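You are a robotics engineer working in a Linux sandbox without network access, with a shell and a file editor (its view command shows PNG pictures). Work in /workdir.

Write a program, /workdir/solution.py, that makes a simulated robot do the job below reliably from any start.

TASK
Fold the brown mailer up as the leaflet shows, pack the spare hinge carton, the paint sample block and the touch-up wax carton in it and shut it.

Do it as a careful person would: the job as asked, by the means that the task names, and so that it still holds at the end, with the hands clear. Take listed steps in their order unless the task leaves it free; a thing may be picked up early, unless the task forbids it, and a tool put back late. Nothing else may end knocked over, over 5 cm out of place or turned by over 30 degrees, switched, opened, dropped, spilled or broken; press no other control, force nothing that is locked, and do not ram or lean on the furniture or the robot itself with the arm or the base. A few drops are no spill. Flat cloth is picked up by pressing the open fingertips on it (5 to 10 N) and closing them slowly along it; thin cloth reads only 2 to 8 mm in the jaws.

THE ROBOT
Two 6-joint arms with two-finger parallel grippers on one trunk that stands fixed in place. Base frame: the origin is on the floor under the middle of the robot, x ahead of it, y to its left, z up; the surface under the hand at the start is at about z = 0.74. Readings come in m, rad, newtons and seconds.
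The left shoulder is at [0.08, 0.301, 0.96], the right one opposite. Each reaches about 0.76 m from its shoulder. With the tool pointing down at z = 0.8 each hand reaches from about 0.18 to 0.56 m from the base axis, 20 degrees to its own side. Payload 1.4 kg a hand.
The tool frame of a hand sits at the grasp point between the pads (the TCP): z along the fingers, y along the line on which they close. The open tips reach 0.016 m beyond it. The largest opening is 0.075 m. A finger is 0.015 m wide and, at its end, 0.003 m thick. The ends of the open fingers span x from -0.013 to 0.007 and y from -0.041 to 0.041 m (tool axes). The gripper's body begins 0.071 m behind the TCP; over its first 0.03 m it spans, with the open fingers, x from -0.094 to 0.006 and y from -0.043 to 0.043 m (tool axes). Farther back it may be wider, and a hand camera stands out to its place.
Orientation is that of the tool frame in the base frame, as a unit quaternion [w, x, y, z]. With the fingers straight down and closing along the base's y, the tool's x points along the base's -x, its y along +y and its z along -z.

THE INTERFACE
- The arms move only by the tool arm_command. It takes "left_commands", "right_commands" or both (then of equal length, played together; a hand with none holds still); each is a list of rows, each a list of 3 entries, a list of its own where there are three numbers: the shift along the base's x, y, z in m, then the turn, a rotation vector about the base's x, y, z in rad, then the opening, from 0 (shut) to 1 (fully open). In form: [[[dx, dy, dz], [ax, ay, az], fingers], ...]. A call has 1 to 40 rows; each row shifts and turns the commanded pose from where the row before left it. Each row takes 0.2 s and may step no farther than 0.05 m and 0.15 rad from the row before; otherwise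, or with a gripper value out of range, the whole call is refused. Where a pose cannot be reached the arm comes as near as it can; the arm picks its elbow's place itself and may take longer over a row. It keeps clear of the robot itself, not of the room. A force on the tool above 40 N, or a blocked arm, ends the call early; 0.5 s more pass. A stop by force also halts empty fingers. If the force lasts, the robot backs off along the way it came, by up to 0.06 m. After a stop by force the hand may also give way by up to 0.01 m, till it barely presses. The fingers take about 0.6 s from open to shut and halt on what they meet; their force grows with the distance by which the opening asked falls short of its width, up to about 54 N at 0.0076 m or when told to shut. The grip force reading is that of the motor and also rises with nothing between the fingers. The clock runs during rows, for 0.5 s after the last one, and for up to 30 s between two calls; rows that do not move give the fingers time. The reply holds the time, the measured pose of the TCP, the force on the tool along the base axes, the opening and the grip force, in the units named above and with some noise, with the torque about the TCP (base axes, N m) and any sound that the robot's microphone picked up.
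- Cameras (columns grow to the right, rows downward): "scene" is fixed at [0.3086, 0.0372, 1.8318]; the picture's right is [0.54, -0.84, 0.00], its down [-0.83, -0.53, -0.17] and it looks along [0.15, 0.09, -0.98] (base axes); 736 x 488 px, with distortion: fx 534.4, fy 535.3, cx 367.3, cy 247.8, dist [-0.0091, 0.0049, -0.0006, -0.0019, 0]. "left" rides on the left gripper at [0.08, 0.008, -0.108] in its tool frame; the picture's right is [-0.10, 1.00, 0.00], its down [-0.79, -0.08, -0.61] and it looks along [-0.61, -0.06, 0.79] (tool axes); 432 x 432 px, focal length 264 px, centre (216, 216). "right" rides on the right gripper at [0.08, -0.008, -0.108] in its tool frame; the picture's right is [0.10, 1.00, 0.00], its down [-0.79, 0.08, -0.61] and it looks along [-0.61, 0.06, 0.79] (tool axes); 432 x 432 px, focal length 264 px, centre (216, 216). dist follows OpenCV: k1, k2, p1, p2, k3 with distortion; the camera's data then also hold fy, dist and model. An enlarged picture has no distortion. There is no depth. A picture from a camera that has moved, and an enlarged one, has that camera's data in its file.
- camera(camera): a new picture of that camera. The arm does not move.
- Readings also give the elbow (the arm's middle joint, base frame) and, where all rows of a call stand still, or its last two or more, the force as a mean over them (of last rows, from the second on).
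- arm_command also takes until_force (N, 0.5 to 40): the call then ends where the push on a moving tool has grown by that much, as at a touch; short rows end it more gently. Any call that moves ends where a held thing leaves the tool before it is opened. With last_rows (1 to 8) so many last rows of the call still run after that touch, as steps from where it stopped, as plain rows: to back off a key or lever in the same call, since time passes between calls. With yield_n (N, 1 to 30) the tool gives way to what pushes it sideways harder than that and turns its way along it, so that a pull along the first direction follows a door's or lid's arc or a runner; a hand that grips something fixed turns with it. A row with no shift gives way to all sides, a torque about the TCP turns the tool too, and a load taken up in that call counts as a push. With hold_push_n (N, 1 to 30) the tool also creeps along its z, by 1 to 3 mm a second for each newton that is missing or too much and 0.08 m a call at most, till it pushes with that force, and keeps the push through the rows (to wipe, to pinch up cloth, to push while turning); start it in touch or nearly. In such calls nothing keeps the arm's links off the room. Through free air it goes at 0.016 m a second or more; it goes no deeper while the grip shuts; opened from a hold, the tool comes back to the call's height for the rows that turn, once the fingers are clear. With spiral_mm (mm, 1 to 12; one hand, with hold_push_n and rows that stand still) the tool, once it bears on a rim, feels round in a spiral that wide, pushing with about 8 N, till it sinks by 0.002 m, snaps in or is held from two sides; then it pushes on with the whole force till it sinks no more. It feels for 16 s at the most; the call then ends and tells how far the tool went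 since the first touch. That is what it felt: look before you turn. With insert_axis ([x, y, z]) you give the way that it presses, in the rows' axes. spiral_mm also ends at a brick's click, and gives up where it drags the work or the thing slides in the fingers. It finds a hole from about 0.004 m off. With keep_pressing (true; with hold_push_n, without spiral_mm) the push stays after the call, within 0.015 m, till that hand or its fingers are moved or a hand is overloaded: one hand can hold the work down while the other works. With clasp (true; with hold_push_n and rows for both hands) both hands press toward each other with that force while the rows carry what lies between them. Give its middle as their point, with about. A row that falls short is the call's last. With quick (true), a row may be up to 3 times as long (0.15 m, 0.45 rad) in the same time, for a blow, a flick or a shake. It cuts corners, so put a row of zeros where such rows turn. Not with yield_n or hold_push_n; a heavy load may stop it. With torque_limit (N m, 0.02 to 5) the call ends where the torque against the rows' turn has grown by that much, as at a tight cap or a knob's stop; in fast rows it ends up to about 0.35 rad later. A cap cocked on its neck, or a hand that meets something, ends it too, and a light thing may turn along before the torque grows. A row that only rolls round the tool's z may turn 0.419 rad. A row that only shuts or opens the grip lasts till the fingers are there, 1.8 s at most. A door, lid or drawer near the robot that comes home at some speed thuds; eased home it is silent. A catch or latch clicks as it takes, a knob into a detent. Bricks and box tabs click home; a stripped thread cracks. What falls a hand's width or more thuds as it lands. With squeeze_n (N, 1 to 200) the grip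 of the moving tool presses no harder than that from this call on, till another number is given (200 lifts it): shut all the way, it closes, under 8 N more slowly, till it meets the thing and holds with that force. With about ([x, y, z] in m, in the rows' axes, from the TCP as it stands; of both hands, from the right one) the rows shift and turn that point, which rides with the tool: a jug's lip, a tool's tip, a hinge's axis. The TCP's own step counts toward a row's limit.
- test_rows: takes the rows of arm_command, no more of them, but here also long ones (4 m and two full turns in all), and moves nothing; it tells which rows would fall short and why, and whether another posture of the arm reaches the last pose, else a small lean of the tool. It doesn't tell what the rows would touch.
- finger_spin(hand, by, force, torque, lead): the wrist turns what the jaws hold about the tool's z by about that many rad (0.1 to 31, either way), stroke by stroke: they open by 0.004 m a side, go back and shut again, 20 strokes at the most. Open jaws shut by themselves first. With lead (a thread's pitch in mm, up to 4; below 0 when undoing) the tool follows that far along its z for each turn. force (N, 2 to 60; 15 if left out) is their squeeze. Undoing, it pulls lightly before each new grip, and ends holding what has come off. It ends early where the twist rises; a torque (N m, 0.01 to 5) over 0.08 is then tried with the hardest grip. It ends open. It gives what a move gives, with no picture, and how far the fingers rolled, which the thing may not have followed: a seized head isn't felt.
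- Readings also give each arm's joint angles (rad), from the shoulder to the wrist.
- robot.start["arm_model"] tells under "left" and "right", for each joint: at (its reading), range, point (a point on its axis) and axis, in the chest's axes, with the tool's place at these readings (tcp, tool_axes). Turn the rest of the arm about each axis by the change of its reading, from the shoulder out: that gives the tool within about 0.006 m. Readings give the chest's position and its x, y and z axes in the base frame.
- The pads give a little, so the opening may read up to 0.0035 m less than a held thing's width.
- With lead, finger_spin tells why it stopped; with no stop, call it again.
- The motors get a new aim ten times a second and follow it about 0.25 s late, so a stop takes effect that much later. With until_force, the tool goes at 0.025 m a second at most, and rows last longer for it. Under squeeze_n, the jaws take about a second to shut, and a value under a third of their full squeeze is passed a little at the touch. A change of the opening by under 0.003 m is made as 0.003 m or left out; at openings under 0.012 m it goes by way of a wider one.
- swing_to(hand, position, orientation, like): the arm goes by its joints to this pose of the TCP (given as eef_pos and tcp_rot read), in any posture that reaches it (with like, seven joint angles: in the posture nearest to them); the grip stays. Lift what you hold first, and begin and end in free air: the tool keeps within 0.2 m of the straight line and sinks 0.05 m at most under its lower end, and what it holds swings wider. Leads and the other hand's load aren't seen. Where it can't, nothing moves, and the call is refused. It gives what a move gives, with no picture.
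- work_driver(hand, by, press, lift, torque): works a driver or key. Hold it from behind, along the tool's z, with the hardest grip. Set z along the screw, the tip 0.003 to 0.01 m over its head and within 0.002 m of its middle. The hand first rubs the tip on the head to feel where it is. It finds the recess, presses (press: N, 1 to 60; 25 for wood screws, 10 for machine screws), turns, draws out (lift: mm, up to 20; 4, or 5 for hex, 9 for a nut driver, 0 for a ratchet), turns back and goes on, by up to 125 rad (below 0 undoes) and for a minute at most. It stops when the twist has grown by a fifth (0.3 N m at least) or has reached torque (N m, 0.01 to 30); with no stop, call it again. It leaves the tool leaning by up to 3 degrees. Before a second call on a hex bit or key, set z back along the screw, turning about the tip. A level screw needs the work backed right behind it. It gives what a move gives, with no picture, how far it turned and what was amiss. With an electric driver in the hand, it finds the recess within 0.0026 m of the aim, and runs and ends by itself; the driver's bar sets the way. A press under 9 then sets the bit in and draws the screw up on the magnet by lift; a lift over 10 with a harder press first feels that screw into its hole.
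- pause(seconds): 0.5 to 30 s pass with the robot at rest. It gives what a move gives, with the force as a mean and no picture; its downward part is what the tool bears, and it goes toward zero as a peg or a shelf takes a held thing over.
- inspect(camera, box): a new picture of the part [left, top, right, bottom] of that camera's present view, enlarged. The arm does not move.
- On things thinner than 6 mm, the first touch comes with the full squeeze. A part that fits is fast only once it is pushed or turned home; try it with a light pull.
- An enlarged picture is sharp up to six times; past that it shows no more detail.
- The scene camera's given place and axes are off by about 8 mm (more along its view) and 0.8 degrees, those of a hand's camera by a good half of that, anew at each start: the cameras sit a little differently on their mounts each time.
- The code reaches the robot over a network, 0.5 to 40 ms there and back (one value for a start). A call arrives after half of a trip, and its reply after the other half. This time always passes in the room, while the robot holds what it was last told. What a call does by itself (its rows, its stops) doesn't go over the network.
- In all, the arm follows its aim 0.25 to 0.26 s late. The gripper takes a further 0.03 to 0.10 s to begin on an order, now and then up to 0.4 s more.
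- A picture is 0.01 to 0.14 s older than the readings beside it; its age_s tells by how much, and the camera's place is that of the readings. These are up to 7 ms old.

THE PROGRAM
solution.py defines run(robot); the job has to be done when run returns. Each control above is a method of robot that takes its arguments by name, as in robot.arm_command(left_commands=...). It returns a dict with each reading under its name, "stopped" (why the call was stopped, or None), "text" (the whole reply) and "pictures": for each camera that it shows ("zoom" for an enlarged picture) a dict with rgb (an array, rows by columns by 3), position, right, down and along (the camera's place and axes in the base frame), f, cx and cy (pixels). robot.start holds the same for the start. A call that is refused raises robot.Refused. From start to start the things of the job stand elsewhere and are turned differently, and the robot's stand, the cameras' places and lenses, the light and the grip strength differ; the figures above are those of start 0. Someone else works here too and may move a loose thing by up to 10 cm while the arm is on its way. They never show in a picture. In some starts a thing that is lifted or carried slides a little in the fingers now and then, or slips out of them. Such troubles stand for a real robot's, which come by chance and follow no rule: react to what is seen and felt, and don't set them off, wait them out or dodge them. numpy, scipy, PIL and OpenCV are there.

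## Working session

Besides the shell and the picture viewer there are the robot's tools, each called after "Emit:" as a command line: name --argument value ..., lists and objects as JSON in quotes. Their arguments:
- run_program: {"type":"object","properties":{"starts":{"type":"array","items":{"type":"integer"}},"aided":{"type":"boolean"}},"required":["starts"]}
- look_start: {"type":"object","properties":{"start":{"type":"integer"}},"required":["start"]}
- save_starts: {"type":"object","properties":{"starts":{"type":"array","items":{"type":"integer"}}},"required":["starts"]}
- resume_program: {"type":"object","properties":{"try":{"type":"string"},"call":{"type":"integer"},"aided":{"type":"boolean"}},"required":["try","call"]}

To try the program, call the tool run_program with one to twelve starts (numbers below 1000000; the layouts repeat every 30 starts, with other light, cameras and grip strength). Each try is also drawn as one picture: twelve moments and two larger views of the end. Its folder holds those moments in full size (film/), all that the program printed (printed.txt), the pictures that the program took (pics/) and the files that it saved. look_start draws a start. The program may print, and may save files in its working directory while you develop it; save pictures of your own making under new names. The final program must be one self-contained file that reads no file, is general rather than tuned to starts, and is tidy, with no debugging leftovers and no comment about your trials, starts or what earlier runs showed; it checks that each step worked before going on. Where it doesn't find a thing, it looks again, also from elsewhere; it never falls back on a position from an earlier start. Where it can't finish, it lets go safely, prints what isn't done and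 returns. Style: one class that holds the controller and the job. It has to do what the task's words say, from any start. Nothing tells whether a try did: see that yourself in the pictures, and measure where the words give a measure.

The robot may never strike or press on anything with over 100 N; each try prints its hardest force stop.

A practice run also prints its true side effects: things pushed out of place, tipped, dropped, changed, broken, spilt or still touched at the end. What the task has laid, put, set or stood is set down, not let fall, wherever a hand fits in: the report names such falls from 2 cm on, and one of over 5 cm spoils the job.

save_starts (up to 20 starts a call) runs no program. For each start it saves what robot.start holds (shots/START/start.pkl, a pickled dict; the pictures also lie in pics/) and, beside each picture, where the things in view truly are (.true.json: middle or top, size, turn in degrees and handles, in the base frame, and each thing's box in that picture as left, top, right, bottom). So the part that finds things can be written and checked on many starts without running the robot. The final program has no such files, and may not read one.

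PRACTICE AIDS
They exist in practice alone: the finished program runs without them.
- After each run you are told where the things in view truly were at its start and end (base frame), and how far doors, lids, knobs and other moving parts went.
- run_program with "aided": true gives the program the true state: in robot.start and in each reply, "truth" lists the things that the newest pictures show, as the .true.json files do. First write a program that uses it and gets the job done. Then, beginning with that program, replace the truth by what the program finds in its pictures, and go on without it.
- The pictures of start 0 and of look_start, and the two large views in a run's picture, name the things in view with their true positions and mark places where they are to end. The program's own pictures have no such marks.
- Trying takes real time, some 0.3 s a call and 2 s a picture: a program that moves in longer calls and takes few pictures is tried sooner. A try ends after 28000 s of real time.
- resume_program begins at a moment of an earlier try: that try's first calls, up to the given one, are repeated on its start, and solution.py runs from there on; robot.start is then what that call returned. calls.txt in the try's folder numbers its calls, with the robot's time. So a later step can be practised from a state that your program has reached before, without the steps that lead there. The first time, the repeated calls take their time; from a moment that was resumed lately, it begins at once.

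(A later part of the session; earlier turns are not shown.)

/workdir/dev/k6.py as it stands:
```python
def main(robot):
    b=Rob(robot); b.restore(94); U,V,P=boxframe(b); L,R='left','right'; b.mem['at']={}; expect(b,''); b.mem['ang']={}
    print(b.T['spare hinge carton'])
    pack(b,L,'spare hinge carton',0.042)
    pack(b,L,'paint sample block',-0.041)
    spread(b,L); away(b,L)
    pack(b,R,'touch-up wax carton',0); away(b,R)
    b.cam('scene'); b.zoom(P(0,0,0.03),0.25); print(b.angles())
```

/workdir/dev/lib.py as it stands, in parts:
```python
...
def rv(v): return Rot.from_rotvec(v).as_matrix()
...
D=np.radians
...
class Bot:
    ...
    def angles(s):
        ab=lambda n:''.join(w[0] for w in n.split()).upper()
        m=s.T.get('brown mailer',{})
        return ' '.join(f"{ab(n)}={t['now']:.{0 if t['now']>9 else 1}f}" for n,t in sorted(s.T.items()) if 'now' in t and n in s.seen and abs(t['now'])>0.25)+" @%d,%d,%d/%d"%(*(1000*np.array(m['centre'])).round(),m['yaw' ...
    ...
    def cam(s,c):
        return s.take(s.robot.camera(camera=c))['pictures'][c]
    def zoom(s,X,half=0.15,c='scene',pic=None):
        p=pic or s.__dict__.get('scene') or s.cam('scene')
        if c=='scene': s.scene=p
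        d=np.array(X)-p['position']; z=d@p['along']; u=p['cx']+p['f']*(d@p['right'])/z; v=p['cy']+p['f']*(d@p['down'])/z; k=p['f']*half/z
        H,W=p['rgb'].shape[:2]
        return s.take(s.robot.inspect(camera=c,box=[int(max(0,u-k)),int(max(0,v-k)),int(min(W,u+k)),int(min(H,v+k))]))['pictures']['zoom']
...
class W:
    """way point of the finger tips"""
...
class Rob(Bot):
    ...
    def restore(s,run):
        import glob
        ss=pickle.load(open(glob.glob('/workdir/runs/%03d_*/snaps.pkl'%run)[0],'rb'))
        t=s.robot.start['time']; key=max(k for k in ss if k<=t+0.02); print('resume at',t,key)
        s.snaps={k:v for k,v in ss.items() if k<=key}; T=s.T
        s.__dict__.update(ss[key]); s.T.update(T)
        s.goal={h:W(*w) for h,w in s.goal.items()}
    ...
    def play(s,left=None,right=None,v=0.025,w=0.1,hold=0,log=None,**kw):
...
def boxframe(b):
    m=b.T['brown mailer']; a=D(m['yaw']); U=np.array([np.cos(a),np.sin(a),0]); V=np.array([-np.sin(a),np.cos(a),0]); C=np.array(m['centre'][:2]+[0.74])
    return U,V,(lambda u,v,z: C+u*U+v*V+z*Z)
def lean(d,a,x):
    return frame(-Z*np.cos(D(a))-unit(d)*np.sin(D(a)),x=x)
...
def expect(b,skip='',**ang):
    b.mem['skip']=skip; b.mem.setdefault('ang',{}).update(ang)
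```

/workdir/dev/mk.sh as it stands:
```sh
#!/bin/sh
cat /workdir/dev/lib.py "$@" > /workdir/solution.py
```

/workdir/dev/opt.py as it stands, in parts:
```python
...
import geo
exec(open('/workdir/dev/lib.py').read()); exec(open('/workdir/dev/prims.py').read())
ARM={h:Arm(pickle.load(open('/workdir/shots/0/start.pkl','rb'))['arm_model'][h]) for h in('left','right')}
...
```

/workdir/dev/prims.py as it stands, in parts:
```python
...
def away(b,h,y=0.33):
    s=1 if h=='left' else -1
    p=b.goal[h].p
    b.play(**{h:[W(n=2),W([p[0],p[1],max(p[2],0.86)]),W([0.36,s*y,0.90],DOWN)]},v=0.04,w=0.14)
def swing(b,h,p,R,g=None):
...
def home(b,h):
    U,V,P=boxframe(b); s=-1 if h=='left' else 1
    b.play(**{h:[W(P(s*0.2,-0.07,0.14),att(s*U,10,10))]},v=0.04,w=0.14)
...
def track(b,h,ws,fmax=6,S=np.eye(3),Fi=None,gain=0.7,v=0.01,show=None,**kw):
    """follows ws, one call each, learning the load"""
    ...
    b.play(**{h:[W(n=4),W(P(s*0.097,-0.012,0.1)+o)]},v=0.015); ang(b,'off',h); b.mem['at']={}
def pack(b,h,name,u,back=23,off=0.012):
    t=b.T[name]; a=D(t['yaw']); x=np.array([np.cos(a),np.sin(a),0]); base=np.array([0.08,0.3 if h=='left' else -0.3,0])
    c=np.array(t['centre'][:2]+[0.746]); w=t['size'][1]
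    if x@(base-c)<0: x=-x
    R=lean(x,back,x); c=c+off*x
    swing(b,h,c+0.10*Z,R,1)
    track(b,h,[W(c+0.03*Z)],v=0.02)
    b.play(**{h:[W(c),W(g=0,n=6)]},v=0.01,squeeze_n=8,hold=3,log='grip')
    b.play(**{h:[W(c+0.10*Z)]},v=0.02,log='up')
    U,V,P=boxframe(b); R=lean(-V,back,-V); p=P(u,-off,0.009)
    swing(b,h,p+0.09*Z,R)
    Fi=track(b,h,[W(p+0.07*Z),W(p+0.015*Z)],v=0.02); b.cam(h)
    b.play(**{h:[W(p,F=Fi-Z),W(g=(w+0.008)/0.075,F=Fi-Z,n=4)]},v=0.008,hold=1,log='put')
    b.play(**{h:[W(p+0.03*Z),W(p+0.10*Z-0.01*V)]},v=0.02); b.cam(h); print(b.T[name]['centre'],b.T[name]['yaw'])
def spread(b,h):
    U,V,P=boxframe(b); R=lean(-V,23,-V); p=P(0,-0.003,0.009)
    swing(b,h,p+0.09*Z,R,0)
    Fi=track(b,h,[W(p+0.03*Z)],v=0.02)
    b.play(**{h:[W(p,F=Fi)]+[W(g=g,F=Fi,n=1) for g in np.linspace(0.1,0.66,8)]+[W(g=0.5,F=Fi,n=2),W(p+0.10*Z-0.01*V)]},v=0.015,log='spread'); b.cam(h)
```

```bash
cd /workdir; python3 - <<'E'
s=open('dev/prims.py').read()
s=s.replace("""    swing(b,h,p+0.09*Z,R)
    Fi=track""","""    swing(b,h,P(-0.22 if h=='left' else 0.22,-0.05,0.11),R); b.play(**{h:W(p+0.09*Z-0.02*V)},v=0.03)
    Fi=track""").replace("""b.play(**{h:[W(p+0.03*Z),W(p+0.10*Z-0.01*V)]},v=0.02); b.cam(h); print(b.T[name]""","""b.play(**{h:[W(p+0.03*Z),W(p+0.10*Z-0.02*V)]},v=0.02); b.cam(h); b.play(**{h:W(P(-0.22 if h=='left' else 0.22,-0.05,0.11))},v=0.04); print(b.T[name]""").replace("""    swing(b,h,p+0.09*Z,R,0)
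    Fi=track(b,h,[W(p+0.03*Z)]""","""    b.play(**{h:W(p+0.09*Z-0.02*V,R,0)},v=0.04)
    Fi=track(b,h,[W(p+0.03*Z)]""").replace("R=lean(x,back,x); c=c+off*x","back=18; R=lean(x,back,x); c=c+off*x").replace("off=0.012):","off=0.02):")
open('dev/prims.py','w').write(s)
E
sh dev/mk.sh dev/prims.py dev/k6.py;  python3 dev/dry.py 16 502 | cut -c1-200
```

```text
21
lines;
IK~ put l.fing/RWT=5@3 l.fing/RIW=5@3 of 6
IK~ put l.fing/LWT=5@3 l.fing/LIW=5@3 of 6
IKtight None right -1 0.181
IKtight grip right -1 0.181
IKtight up right -1 0.181
| last: ['[0.325, -0.4', ' @412,2,741/']
```

Emit:
resume_program --try "094_start16" --call 247 --aided true

```text
start 16: the program ran to its end; ended at 589 s after 48 calls; force stops 0; side effects: none; picture: runs/095_start16/film.png
truly, at the start (base frame, m): brown mailer middle [0.429, -0.071, 0.741], turned 0.0 degrees; spare hinge carton middle [0.408, 0.501, 0.75], turned -63.0 degrees; brown mailer inside top [0.429, -0.067, 0.743], turned 0.0 degrees; paint sample block middle [0.252, 0.528, 0.748], turned -93.0 degrees; touch-up wax carton middle [0.399, -0.301, 0.749], turned 15.0 degrees; brown mailer left wall top middle [0.257, -0.071, 0.741], turned to 0.0 degrees (shut 90.0, open 0.0); brown mailer left outer wall middle [0.293, -0.071, 0.741], turned to 0.0 degrees (shut 90.0, open 0.0); brown mailer left inner wall middle [0.222, -0.071, 0.741], turned to 0.0 degrees (shut 90.0, open 0.0); brown mailer left back ear middle [0.301, 0.021, 0.741], turned to 0.0 degrees (shut 90.0, open 0.0); brown mailer left front ear middle [0.302, -0.164, 0.741], turned to -0.0 degrees (shut 90.0, open 0.0); brown mailer back wall middle [0.429, 0.023, 0.741], turned to -0.0 degrees (shut 90.0, open 0.0); brown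 mailer left lid wing middle [0.312, 0.116, 0.741], turned to 0.0 degrees (shut 90.0, open 0.0); brown mailer front wall middle [0.429, -0.165, 0.741], turned to 0.0 degrees (shut 90.0, open 0.0); brown mailer lid middle [0.429, 0.115, 0.741], turned to -0.0 degrees (shut 90.0, open 0.0); brown mailer right outer wall middle [0.565, -0.071, 0.741], turned to 0.0 degrees (shut 90.0, open 0.0); brown mailer right back ear middle [0.556, 0.022, 0.741], turned to 0.0 degrees (shut 90.0, open 0.0)
truly, at the end (base frame, m): brown mailer middle [0.413, 0.0, 0.741], turned -90.0 degrees; spare hinge carton middle [0.411, -0.058, 0.753], turned -173.0 degrees; brown mailer inside top [0.417, 0.0, 0.743], turned -90.0 degrees; paint sample block middle [0.414, 0.055, 0.751], turned 179.0 degrees; touch-up wax carton middle [0.297, -0.364, 0.749], turned 10.0 degrees; brown mailer right lid wing middle [0.478, -0.116, 0.867], turned to -0.4 degrees (shut 90.0, open 0.0); brown mailer left lid wing middle [0.478, 0.117, 0.867], turned to 0.2 degrees (shut 90.0, open 0.0); brown mailer right wall top middle [0.412, -0.1, 0.806], turned to 93.2 degrees (shut 90.0, open 0.0); brown mailer left wall top middle [0.413, 0.101, 0.806], turned to 93.6 degrees (shut 90.0, open 0.0); brown mailer right outer wall middle [0.412, -0.103, 0.774], turned to 89.6 degrees (shut 90.0, open 0.0); brown mailer left outer wall middle [0.413, 0.104, 0.774], turned to 89.6 degrees (shut 90.0, open 0.0); brown mailer right inner wall middle [0.412, -0.096, 0.774], turned to 86.2 degrees (shut 90.0, open 0.0); brown mailer left inner wall middle [0.413, 0.097, 0.774], turned to 85.8 degrees (shut 90.0, open 0.0); brown mailer right back ear middle [0.447, -0.1, 0.773], turned to 89.5 degrees (shut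 90.0, open 0.0); brown mailer lid middle [0.478, 0.0, 0.866], turned to -2.0 degrees (shut 90.0, open 0.0); brown mailer tuck flap middle [0.483, 0.0, 0.955], turned to -1.2 degrees (shut 90.0, open 0.0)
truly, parts that move: brown mailer left wall top turns from 90 (shut) to 0 (open) degrees: 0 at the start, 0 to 94.6 on the way, 93.6 at the end; brown mailer left outer wall turns from 90 (shut) to 0 (open) degrees: 0 at the start, 0 to 90.1 on the way, 89.6 at the end; brown mailer left inner wall turns from 90 (shut) to 0 (open) degrees: 0 at the start, 0 to 113.6 on the way, 85.8 at the end; brown mailer left back ear turns from 90 (shut) to 0 (open) degrees: 0 at the start, 0 to 0 on the way, 0 at the end; brown mailer left front ear turns from 90 (shut) to 0 (open) degrees: -0 at the start, -0 to 89.7 on the way, 89.5 at the end; brown mailer back wall turns from 90 (shut) to 0 (open) degrees: -0 at the start, -0 to 89.3 on the way, 89.3 at the end; brown mailer left lid wing turns from 90 (shut) to 0 (open) degrees: 0 at the start, 0 to 0.2 on the way, 0.2 at the end; brown mailer front wall turns from 90 (shut) to 0 (open) degrees: 0 at the start, 0 to 89.3 on the way, 89.3 at the end
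resume at 501.7 501.6
{'name': 'spare hinge carton', 'centre': [0.408, 0.501, 0.75], 'size': [0.085, 0.048, 0.02], 'yaw': -63.0, 'tilt': 0, 'foot_top_z': [0.74, 0.76]}
grip[512.4] l: e[-1 -1 -2] F[ 0 -1  4] w47.4 BW=89 FW=89 LFE=90 LOW=90 L=-2.0 RBE=90 RIW=86 RLW=-0.4 ROW=90 RWT=93 TF=-1.2 @412,2,741/-90
up[513.9] l: e[ 3  2 -2] F[ 0 -1 -2] w47.4 BW=89 FW=89 LWT=94 L=-2.0 RBE=90 RIW=86 RLW=-0.4 ROW=90 RWT=93 TF=-1.2 @412,2,741/-90
put[524.5] l: e[ 0 -1 -1] F[-1  0  2] BW=89 FW=89 LIW=86 LOW=90 LWT=94 L=-2.0 RBE=90 RIW=86 RLW=-0.4 ROW=90 RWT=93 @412,2,741/-90
[0.409, -0.039, 0.753] -178.0
grip[537.6] l: e[-6 -3 -4] F[ 0 -1  2] w49.8 BW=89 FW=89 LOW=90 LWT=94 L=-2.0 RBE=90 RIW=86 RLW=-0.4 ROW=90 RWT=93 TF=-1.2 @412,2,741/-90
up[539.2] l: e[ 4  6 -1] F[-1  0 -3] w49.8 BW=89 FW=89 LOW=90 LWT=94 L=-2.0 RBE=90 RIW=86 RLW=-0.4 ROW=90 RWT=93 TF=-1.2 @412,2,741/-90
put[548.3] l: e[ 1  0 -3] F[-1 -1  2] BW=89 FW=89 LIW=86 LOW=90 LWT=94 L=-2.0 RBE=90 RIW=86 ROW=90 RWT=93 @412,2,741/-90
[0.412, 0.046, 0.751] -177.0
spread[560.1] l: e[ 4  0 -3] F[ 0  1 -1] BW=89 FW=89 LIW=86 LOW=90 LWT=94 L=-2.0 RIW=86 ROW=90 RWT=93 TF=-1.2 @413,2,741/-90
IKtight None right -1 0.181
IKtight grip right -1 0.181
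grip[574.0] r: e[-2 -5 -2] F[ 0 -1  5] FW=89 LIW=86 LOW=90 LWT=94 L=-2.0 RBE=90 RIW=86 ROW=90 RWT=93 TF=-1.2 @413,2,741/-90
IKtight up right -1 0.181
up[575.5] r: e[-2 -2 -2] F[-1  1 -1] FW=89 LIW=86 LOW=90 LWT=94 L=-2.0 RIW=86 RLW=-0.4 ROW=90 RWT=93 TF=-1.2 @413,2,741/-90
put[584.1] r: e[0 4 2] F[0 1 6] BW=89 FW=89 LIW=86 LOW=90 LWT=94 L=-2.0 RBE=90 RIW=86 RLW=-0.4 ROW=90 RWT=93 @413,0,741/-90
[0.297, -0.364, 0.749] 10.0
LIW=86 LOW=90 LWT=94 L=-2.0 RBE=90 RIW=86 RLW=-0.4 ROW=90 RWT=93 TF=-1.2 @413,0,741/-90
```

```bash
cd /workdir; tail -1 runs/095_start16/calls.txt
cat >> dev/prims.py <<'E'
def hold_front(b,h,f=12,u=0.06):
    U,V,P=boxframe(b); s=-1 if h=='left' else 1; d=s*U
    R=lean(-V,3,d); p=P(s*u,-0.0625,0.045)
    swing(b,h,p+0.06*Z,R,0.5)
    Fi=track(b,h,[W(p+0.03*Z)],v=0.02)
    b.play(**{h:[W(p,F=Fi),W(g=0,F=Fi,n=6),W(F=Fi-f*Z,n=3)]},v=0.015,squeeze_n=35,log='hold')
def leave_front(b,h):
    p=b.goal[h].p; b.play(**{h:[W(n=3),W(g=0.5,n=4),W(p+0.06*Z)]},v=0.02)
def flap(b,h,top=110):
    U,V,P=boxframe(b); s=-1 if h=='left' else 1; d=s*U; La=D(b.T['lid']['now'])
    H=P(s*0.062,0.0625-0.12*np.sin(La),0.186); R0=lean(d,50,-d)
    def Q(a,g=None,back=0,T=0):
        Ra=rv(U*D(a)); return W(H+Ra@(0.028*Z-back*R0[:,2]),Ra@R0,g)
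    expect(b,'TF'); w=Q(0,0.5,0.07)
    swing(b,h,w.p+0.05*d-0.05*V,w.R,0.5); b.play(**{h:[w,Q(0,0.5)]},v=0.02,hold=1,log='at'); b.cam(h)
    b.play(**{h:[W(g=0,n=6)]},squeeze_n=30,log='pinch')
    for a in(30,60,90,top): b.play(**{h:[Q(k) for k in np.linspace(a-30,a,4)[1:]]},w=0.08,hold=1,log='a%d'%a)
    b.play(**{h:[Q(k) for k in np.linspace(top,60,5)]+[Q(60,0.5),W(n=3),Q(60,0.5,0.08)]},w=0.1,hold=1,log='off'); expect(b,'',TF=55)
def wing(b,h,z=0.122,rad=0.042):
    U,V,P=boxframe(b); s=-1 if h=='left' else 1; d=s*U; La=D(b.T['lid']['now']); I=np.interp
    vl=0.0625-0.06*np.sin(La); H=P(s*0.092,vl,z); R=lean(d,55,-d); name='LR'[s>0]+'LW'
    def Q(a,T,gap=0):
        c,k=np.cos(D(a)),np.sin(D(a)); r=c*d-k*V; t=-c*V-k*d
        w=0.055 if a<90 else 0.013+rad*k
        return W(H+rad*r-(0.004+gap)*t+V*(w/2+0.0015),R,w/0.075,F=T*t)
    expect(b,name); w=Q(0,0,0.025)
    swing(b,h,w.p+0.09*d-0.1*V,R,w.g); b.play(**{h:[W(w.p+0.07*d),w]},v=0.03,log='at'); b.cam(h)
    track(b,h,[Q(a,3.5*min(1,(a+10)/25)) for a in range(0,151,15)],fmax=5,gain=0.5,show=[h+' lid wing','lid'])
    b.play(**{h:[W(P(s*0.055,vl-0.003,z),g=0,n=5)]},squeeze_n=15,hold=2,log='pinch')
    b.play(**{h:[Q(a,0) for a in(150,120,90,75)]},v=0.015,log='back'); p=b.goal[h].p
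    b.play(**{h:[W(p+0.09*d),W(p+0.12*d-0.1*V)]},v=0.03,log='off'); expect(b,'',**{name:90})
E
cat > dev/k7.py <<'E'
def main(robot):
    b=Rob(robot); b.restore(95); U,V,P=boxframe(b); L,R='left','right'
    pack(b,R,'touch-up wax carton',0)
    hold_front(b,L); flap(b,R); wing(b,R); leave_front(b,L); home(b,L)
    hold_front(b,R); wing(b,L); leave_front(b,R); away(b,R); away(b,L)
    b.cam('scene'); b.zoom(P(0,0,0.03),0.25); print(b.angles())
E
sh dev/mk.sh dev/prims.py dev/k7.py;  python3 dev/dry.py 16 589 | cut -c1-200
```

```text
295 589.5 s inspect
17
lines;
IKtight None right -1 0.153
IKtight grip right -1 0.153
IKtight up right -1 0.153
IK~ hold l.tip/FW=0@3 l.fing/FW=0@3 l.plate/FW=0@3 of 11
IKtight a90 right -0.01 3
IK a90 right 0.007 [ 0.2236  0.6484  2.4825 -1.5359  0.9217  1.5707] [ 0.4517 -0.062   0.926 ] [ 0.6428  0.766  -0.    ]
halted
| last: ['IK a90 right', 'halted']
```

```bash
cd /workdir; cat >> dev/prims.py <<'E'
def flap(b,h,top=80,back=25):
    U,V,P=boxframe(b); s=-1 if h=='left' else 1; d=s*U; La=b.T['lid']['now']
    H=P(s*0.062,0.0625,0.0663); R0=lean(d,50,-d)
    def Q(a,l,g=None,out=0,T=0):
        Ra=rv(U*D(a)); Rl=rv(U*D(l)); return W(H+Rl@(0.12*Z)+Ra@(0.028*Z-out*R0[:,2]),Ra@R0,g,F=T*Rl@V)
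    expect(b,'TF'); w=Q(0,La,0.5,0.07)
    swing(b,h,w.p+0.05*d-0.05*V,w.R,0.5); b.play(**{h:[w,Q(0,La,0.5)]},v=0.02,hold=1,log='at'); b.cam(h)
    b.play(**{h:[W(g=0,n=6)]},squeeze_n=30,log='pinch'); expect(b,'TF',L=-back)
    track(b,h,[Q(k*top,La+k*(-back-La),T=4*min(1,4*k)) for k in np.linspace(0,1,9)[1:]],fmax=7,gain=0.5,show=['tuck flap','lid'])
    b.play(**{h:[Q(65,-18,T=2),Q(45,-8),Q(45,-8,0.5),W(n=3),Q(45,-8,0.5,0.08)]},w=0.1,hold=1,log='off'); expect(b,'',TF=55,L=-8)
E
sh dev/mk.sh dev/prims.py dev/k7.py;  python3 dev/dry.py 16 589 | cut -c1-200
```

```text
71
lines;
IKtight None right -1 0.153
IKtight grip right -1 0.153
IKtight up right -1 0.153
IK~ hold l.tip/FW=0@3 l.fing/FW=0@3 l.plate/FW=0@3 of 11
IK~ track:666 r.tip/L=6@2 of 2
IK~ track:666 r.tip/L=4@2 r.fing/L=4@2 of 2
IK~ track:666 r.tip/L=2@1 r.fing/L=2@2 r.plate/L=5@2 of 2
IK~ track:666 r.tip/L=3@1 r.fing/L=0@1 r.plate/L=5@1 of 1
IK~ track:666 r.tip/L=2@1 r.fing/L=0@1 r.plate/L=4@1 of 1
IK~ pinch r.tip/L=2@5 r.fing/L=0@1 r.plate/L=0@1 of 5
IK~ back r.tip/L=2@1 r.fing/L=0@1 r.plate/L=4@1 of 6
IK~ leave_front:784 l.tip/FW=0@1 l.fing/FW=0@1 l.plate/FW=0@1 of 10
IK~ swing:248 r.body/RLW=0@21 r.plate/RLW=0@21 of 28
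IK~ hold r.tip/FW=0@3 r.fing/FW=0@3 r.plate/FW=0@3 of 11
IK~ track:666 l.tip/L=6@2 of 2
IK~ track:666 l.tip/L=4@2 l.fing/L=4@2 of 2
IK~ track:666 l.tip/L=2@1 l.fing/L=2@2 l.plate/L=5@2 of 2
IK~ track:666 l.tip/L=3@1 l.fing/L=0@1 l.plate/L=5@1 of 1
IK~ track:666 l.tip/L=2@1 l.fing/L=0@1 l.plate/L=4@1 of 1
IK~ pinch l.tip/L=2@5 l.fing/L=0@1 l.plate/L=0@1 of 5
IK~ back l.tip/L=2@1 l.fing/L=0@1 l.plate/L=4@1 of 6
IK~ leave_front:784 r.tip/FW=0@1 r.fing/FW=0@1 r.plate/FW=0@1 of 10
| last: ['IK~ leave_fr', ' @413,0,741/']
```

```bash
cd /workdir; sed -i 's/    hold_front(b,R); wing/    home(b,R); hold_front(b,R); wing/' dev/k7.py; sh dev/mk.sh dev/prims.py dev/k7.py;  python3 dev/dry.py 16 589 | grep swing | cut -c1-200
```

```text
(no output)
```

Emit:
resume_program --try "095_start16" --call 295 --aided true

```text
start 16: the program ran to its end; ended at 592 s after 2 calls; force stops 0; side effects: none; picture: runs/096_start16/film.png
truly, at the start (base frame, m): brown mailer middle [0.429, -0.071, 0.741], turned 0.0 degrees; spare hinge carton middle [0.408, 0.501, 0.75], turned -63.0 degrees; brown mailer inside top [0.429, -0.067, 0.743], turned 0.0 degrees; paint sample block middle [0.252, 0.528, 0.748], turned -93.0 degrees; touch-up wax carton middle [0.399, -0.301, 0.749], turned 15.0 degrees; brown mailer left wall top middle [0.257, -0.071, 0.741], turned to 0.0 degrees (shut 90.0, open 0.0); brown mailer left outer wall middle [0.293, -0.071, 0.741], turned to 0.0 degrees (shut 90.0, open 0.0); brown mailer left inner wall middle [0.222, -0.071, 0.741], turned to 0.0 degrees (shut 90.0, open 0.0); brown mailer left back ear middle [0.301, 0.021, 0.741], turned to 0.0 degrees (shut 90.0, open 0.0); brown mailer left front ear middle [0.302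, -0.164, 0.741], turned to -0.0 degrees (shut 90.0, open 0.0); brown mailer back wall middle [0.429, 0.023, 0.741], turned to -0.0 degrees (shut 90.0, open 0.0); brown mailer left lid wing middle [0.312, 0.116, 0.741], turned to 0.0 degrees (shut 90.0, open 0.0); brown mailer front wall middle [0.429, -0.165, 0.741], turned to 0.0 degrees (shut 90.0, open 0.0); brown mailer lid middle [0.429, 0.115, 0.741], turned to -0.0 degrees (shut 90.0, open 0.0); brown mailer right outer wall middle [0.565, -0.071, 0.741], turned to 0.0 degrees (shut 90.0, open 0.0); brown mailer right back ear middle [0.556, 0.022, 0.741], turned to 0.0 degrees (shut 90.0, open 0.0)
truly, at the end (base frame, m): brown mailer middle [0.413, -0.001, 0.741], turned -90.0 degrees; spare hinge carton middle [0.411, -0.055, 0.753], turned -173.0 degrees; brown mailer inside top [0.417, -0.001, 0.743], turned -90.0 degrees; paint sample block middle [0.414, 0.057, 0.751], turned 178.0 degrees; touch-up wax carton middle [0.297, -0.364, 0.749], turned 9.0 degrees; brown mailer left lid wing middle [0.478, 0.115, 0.867], turned to 0.2 degrees (shut 90.0, open 0.0); brown mailer left wall top middle [0.413, 0.099, 0.806], turned to 93.6 degrees (shut 90.0, open 0.0); brown mailer left outer wall middle [0.413, 0.103, 0.774], turned to 89.6 degrees (shut 90.0, open 0.0); brown mailer left inner wall middle [0.413, 0.096, 0.774], turned to 85.8 degrees (shut 90.0, open 0.0); brown mailer right outer wall middle [0.413, -0.104, 0.774], turned to 89.6 degrees (shut 90.0, open 0.0); brown mailer right wall top middle [0.413, -0.101, 0.806], turned to 93.2 degrees (shut 90.0, open 0.0); brown mailer right inner wall middle [0.413, -0.097, 0.774], turned to 86.2 degrees (shut 90.0, open 0.0); brown mailer right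 back ear middle [0.447, -0.101, 0.773], turned to 89.5 degrees (shut 90.0, open 0.0); brown mailer right lid wing middle [0.478, -0.117, 0.867], turned to -0.4 degrees (shut 90.0, open 0.0); brown mailer lid middle [0.478, -0.001, 0.866], turned to -2.0 degrees (shut 90.0, open 0.0); brown mailer tuck flap middle [0.483, -0.001, 0.955], turned to -1.2 degrees (shut 90.0, open 0.0)
truly, parts that move: brown mailer left wall top turns from 90 (shut) to 0 (open) degrees: 0 at the start, 0 to 93.6 on the way, 93.6 at the end; brown mailer left outer wall turns from 90 (shut) to 0 (open) degrees: 0 at the start, 0 to 89.6 on the way, 89.6 at the end; brown mailer left inner wall turns from 90 (shut) to 0 (open) degrees: 0 at the start, 0 to 85.8 on the way, 85.8 at the end; brown mailer left back ear turns from 90 (shut) to 0 (open) degrees: 0 at the start, 0 to 0 on the way, 0 at the end; brown mailer left front ear turns from 90 (shut) to 0 (open) degrees: -0 at the start, -0 to -0 on the way, -0 at the end; brown mailer back wall turns from 90 (shut) to 0 (open) degrees: -0 at the start, -0 to 89.3 on the way, 89.3 at the end; brown mailer left lid wing turns from 90 (shut) to 0 (open) degrees: 0 at the start, 0 to 0.2 on the way, 0.2 at the end; brown mailer front wall turns from 90 (shut) to 0 (open) degrees: 0 at the start, 0 to 89.3 on the way, 89.3 at the end
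resume at 589.7 589.4
IKtight None right -1 0.153
NOTE {'right hand out of reach, approached as far as the arm can': "row 4 (row 4: the arm would meet the robot's body; short by 0.003 m and 0.0 rad)"}
STOP None
halted
```

```bash
cd /workdir; sed -i "/pack(b,R/d" dev/k7.py; sh dev/mk.sh dev/prims.py dev/k7.py
```

```text
(no output)
```

Emit:
resume_program --try "095_start16" --call 295 --aided true

```text
start 16: the program ran to its end; ended at 692 s after 62 calls; force stops 0; side effects: none; picture: runs/097_start16/film.png
truly, at the start (base frame, m): brown mailer middle [0.429, -0.071, 0.741], turned 0.0 degrees; spare hinge carton middle [0.408, 0.501, 0.75], turned -63.0 degrees; brown mailer inside top [0.429, -0.067, 0.743], turned 0.0 degrees; paint sample block middle [0.252, 0.528, 0.748], turned -93.0 degrees; touch-up wax carton middle [0.399, -0.301, 0.749], turned 15.0 degrees; brown mailer left wall top middle [0.257, -0.071, 0.741], turned to 0.0 degrees (shut 90.0, open 0.0); brown mailer left outer wall middle [0.293, -0.071, 0.741], turned to 0.0 degrees (shut 90.0, open 0.0); brown mailer left inner wall middle [0.222, -0.071, 0.741], turned to 0.0 degrees (shut 90.0, open 0.0); brown mailer left back ear middle [0.301, 0.021, 0.741], turned to 0.0 degrees (shut 90.0, open 0.0); brown mailer left front ear middle [0.302, -0.164, 0.741], turned to -0.0 degrees (shut 90.0, open 0.0); brown mailer back wall middle [0.429, 0.023, 0.741], turned to -0.0 degrees (shut 90.0, open 0.0); brown mailer left lid wing middle [0.312, 0.116, 0.741], turned to 0.0 degrees (shut 90.0, open 0.0); brown mailer front wall middle [0.429, -0.165, 0.741], turned to 0.0 degrees (shut 90.0, open 0.0); brown mailer lid middle [0.429, 0.115, 0.741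], turned to -0.0 degrees (shut 90.0, open 0.0); brown mailer right outer wall middle [0.565, -0.071, 0.741], turned to 0.0 degrees (shut 90.0, open 0.0); brown mailer right back ear middle [0.556, 0.022, 0.741], turned to 0.0 degrees (shut 90.0, open 0.0)
truly, at the end (base frame, m): brown mailer middle [0.417, -0.001, 0.741], turned -91.0 degrees; spare hinge carton middle [0.416, -0.054, 0.753], turned -173.0 degrees; brown mailer inside top [0.421, -0.001, 0.743], turned -91.0 degrees; paint sample block middle [0.422, 0.057, 0.751], turned 177.0 degrees; touch-up wax carton middle [0.297, -0.364, 0.749], turned 9.0 degrees; brown mailer right wall top middle [0.416, -0.101, 0.806], turned to 93.1 degrees (shut 90.0, open 0.0); brown mailer right lid wing middle [0.459, -0.094, 0.869], turned to 87.9 degrees (shut 90.0, open 0.0); brown mailer left wall top middle [0.418, 0.099, 0.806], turned to 93.5 degrees (shut 90.0, open 0.0); brown mailer left lid wing middle [0.461, 0.092, 0.869], turned to 86.8 degrees (shut 90.0, open 0.0); brown mailer right front ear middle [0.382, -0.101, 0.773], turned to 89.5 degrees (shut 90.0, open 0.0); brown mailer right outer wall middle [0.416, -0.104, 0.774], turned to 89.6 degrees (shut 90.0, open 0.0); brown mailer right inner wall middle [0.416, -0.097, 0.774], turned to 86.3 degrees (shut 90.0, open 0.0); brown mailer left outer wall middle [0.418, 0.103, 0.774], turned to 89.6 degrees (shut 90.0, open 0.0); brown mailer left inner wall middle [0.418, 0.095, 0.774], turned to 85.9 degrees (shut 90.0, open 0.0); brown mailer right back ear middle [0.451, -0.101, 0.773], turned to 89.5 degrees (shut 90.0, open 0.0); brown mailer tuck flap middle [0.471, -0.001, 0.95], turned to 39.2 degrees (shut 90.0, open 0.0)
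truly, parts that move: brown mailer left wall top turns from 90 (shut) to 0 (open) degrees: 0 at the start, 0 to 93.6 on the way, 93.5 at the end; brown mailer left outer wall turns from 90 (shut) to 0 (open) degrees: 0 at the start, 0 to 89.6 on the way, 89.6 at the end; brown mailer left inner wall turns from 90 (shut) to 0 (open) degrees: 0 at the start, 0 to 85.9 on the way, 85.9 at the end; brown mailer left back ear turns from 90 (shut) to 0 (open) degrees: 0 at the start, 0 to 0 on the way, 0 at the end; brown mailer left front ear turns from 90 (shut) to 0 (open) degrees: -0 at the start, -0 to 89.5 on the way, 89.5 at the end; brown mailer back wall turns from 90 (shut) to 0 (open) degrees: -0 at the start, -0 to 90 on the way, 89.1 at the end; brown mailer left lid wing turns from 90 (shut) to 0 (open) degrees: 0 at the start, 0 to 172 on the way, 86.8 at the end; brown mailer front wall turns from 90 (shut) to 0 (open) degrees: 0 at the start, 0 to 90.5 on the way, 89.7 at the end
 RLW=-0.4 RWT=93 TF=-2.3 @412,1,742/-88
   [-8  3 -3] [ 2.   0.1 -0.2] 5 -2
   [-4  1 -1] [ 4.8 -0.1 -0.3] 17 -4
   [-2  0  1] [ 5.2 -0.  -0.5] 30 -6
   [0 1 4] [ 5.6  0.3 -0.9] 44 -10
   [1 1 5] [ 5.6  0.3 -1.4] 57 -12
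   [3 1 6] [ 5.5  0.2 -2. ] 73 -16
   [2 1 7] [ 5.1 -0.2 -2.5] 87 -19
   [2 0 8] [ 4.8 -0.4 -3.1] 102 -22
off[619.0] r: e[-5  2 -4] F[4 0 0] BW=89 FW=88 LIW=86 LOW=90 LWT=94 L=-3.3 RIW=86 RLW=-0.4 RWT=93 TF=51 @412,1,742/-88
at[623.2] r: e[-12   3  -8] F[ 5  0 -2] BW=89 FW=88 LIW=86 LOW=90 LWT=94 L=-3.3 RBE=90 RLW=-0.4 ROW=90 RWT=93 @412,1,742/-88
   [-13   5 -12] [-1.4 -0.   0. ] 2 -3
   [-11   5 -10] [-2.   0.1  0.8] 7 -3
   [-4  5 -5] [-0.7  0.2  1.6] 11 -3
   [ 2  0 -2] [ 0.  -0.1  2.2] 15 -3
   [ 7 -4  1] [0.3 0.3 2.5] 22 -3
   [ 5 -3  3] [0.4 1.3 2.4] 41 -0
   [ 6 -1  5] [0.9 1.9 2.2] 61 -0
   [ 8 -3  5] [1.3 2.1 1.8] 78 -0
   [-2  4  3] [1.5 2.4 1.4] 111 -5
   [-1  0  4] [2.3 1.2 1.2] 122 -7
   [ 5 -1  8] [3.2 0.8 0.8] 137 -11
pinch[637.3] r: e[0 1 3] F[-5 -1  3] w7.7 FW=88 LFE=90 LIW=86 LOW=90 LWT=94 L=-5.4 RBE=90 RIW=86 RLW=172 RWT=93 TF=48 @413,3,741/-86
back[639.0] r: e[-1  1 -2] F[-4  1  1] FW=88 LFE=90 LIW=86 LOW=90 LWT=94 L=-3.0 RBE=90 RIW=86 RLW=88 ROW=90 RWT=93 @413,3,742/-86
off[641.0] r: e[-7  4 -5] F[ 3 -2  0] BW=89 FW=88 LFE=90 LIW=86 LOW=90 LWT=94 L=-3.0 RIW=86 RLW=88 RWT=93 @413,3,742/-86
hold[658.9] r: e[ 0  6 -3] F[ 1  0 15] w2.6 BW=89 FW=90 LFE=90 LIW=86 LWT=94 L=-2.7 RBE=90 RIW=86 RLW=88 ROW=90 RWT=93 @418,-1,742/-91
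at[664.4] l: e[ -6  -1 -10] F[ 6  1 -1] BW=89 FW=90 LOW=90 LWT=94 L=-2.7 RBE=90 RIW=86 RLW=88 ROW=90 RWT=93 @418,-1,742/-91
   [ -6  -2 -11] [-1.4  0.   0. ] 2 -3
   [ -7  -2 -10] [-2.9 -0.4  0.9] 11 -3
   [-2 -1 -6] [-2.  -0.7  1.7] 14 -3
   [ 2  3 -3] [-1.5 -0.9  2.4] 20 -3
   [3 2 2] [-1.2 -1.8  2.7] 36 -3
   [ 3 -1  7] [-0.6 -2.6  2.4] 57 -1
   [ 3 -1  7] [ 0.1 -2.7  1.8] 78 -1
   [ 1 -1  5] [ 0.8 -2.5  1.3] 97 -1
   [ 2 -1  5] [ 1.7 -2.3  0.9] 113 -5
   [6 0 6] [ 2.4 -1.9  0.5] 127 -8
   [7 2 5] [ 2.3 -1.2  0.1] 140 -9
pinch[677.8] l: e[3 1 4] F[-5  1  2] w7.3 FW=90 LIW=86 LLW=172 LWT=94 L=-3.3 RBE=90 RFE=90 RIW=86 ROW=90 RWT=93 TF=39 @417,-1,741/-91
back[679.5] l: e[ 3  0 -1] F[-3 -1  1] FW=90 LIW=86 LLW=87 LOW=90 LWT=94 L=-3.1 RBE=90 RFE=90 RIW=86 ROW=90 RWT=93 @417,-1,742/-91
off[681.5] l: e[ 2 -2 -2] F[ 3  1 -1] BW=89 FW=90 LLW=87 LWT=94 L=-3.1 RBE=90 RFE=90 RIW=86 RLW=88 ROW=90 RWT=93 @417,-1,742/-91
LFE=90 LIW=86 LLW=87 LOW=90 LWT=94 RBE=90 RFE=90 RIW=86 RLW=88 ROW=90 RWT=93 @417,-1,741/-91
```

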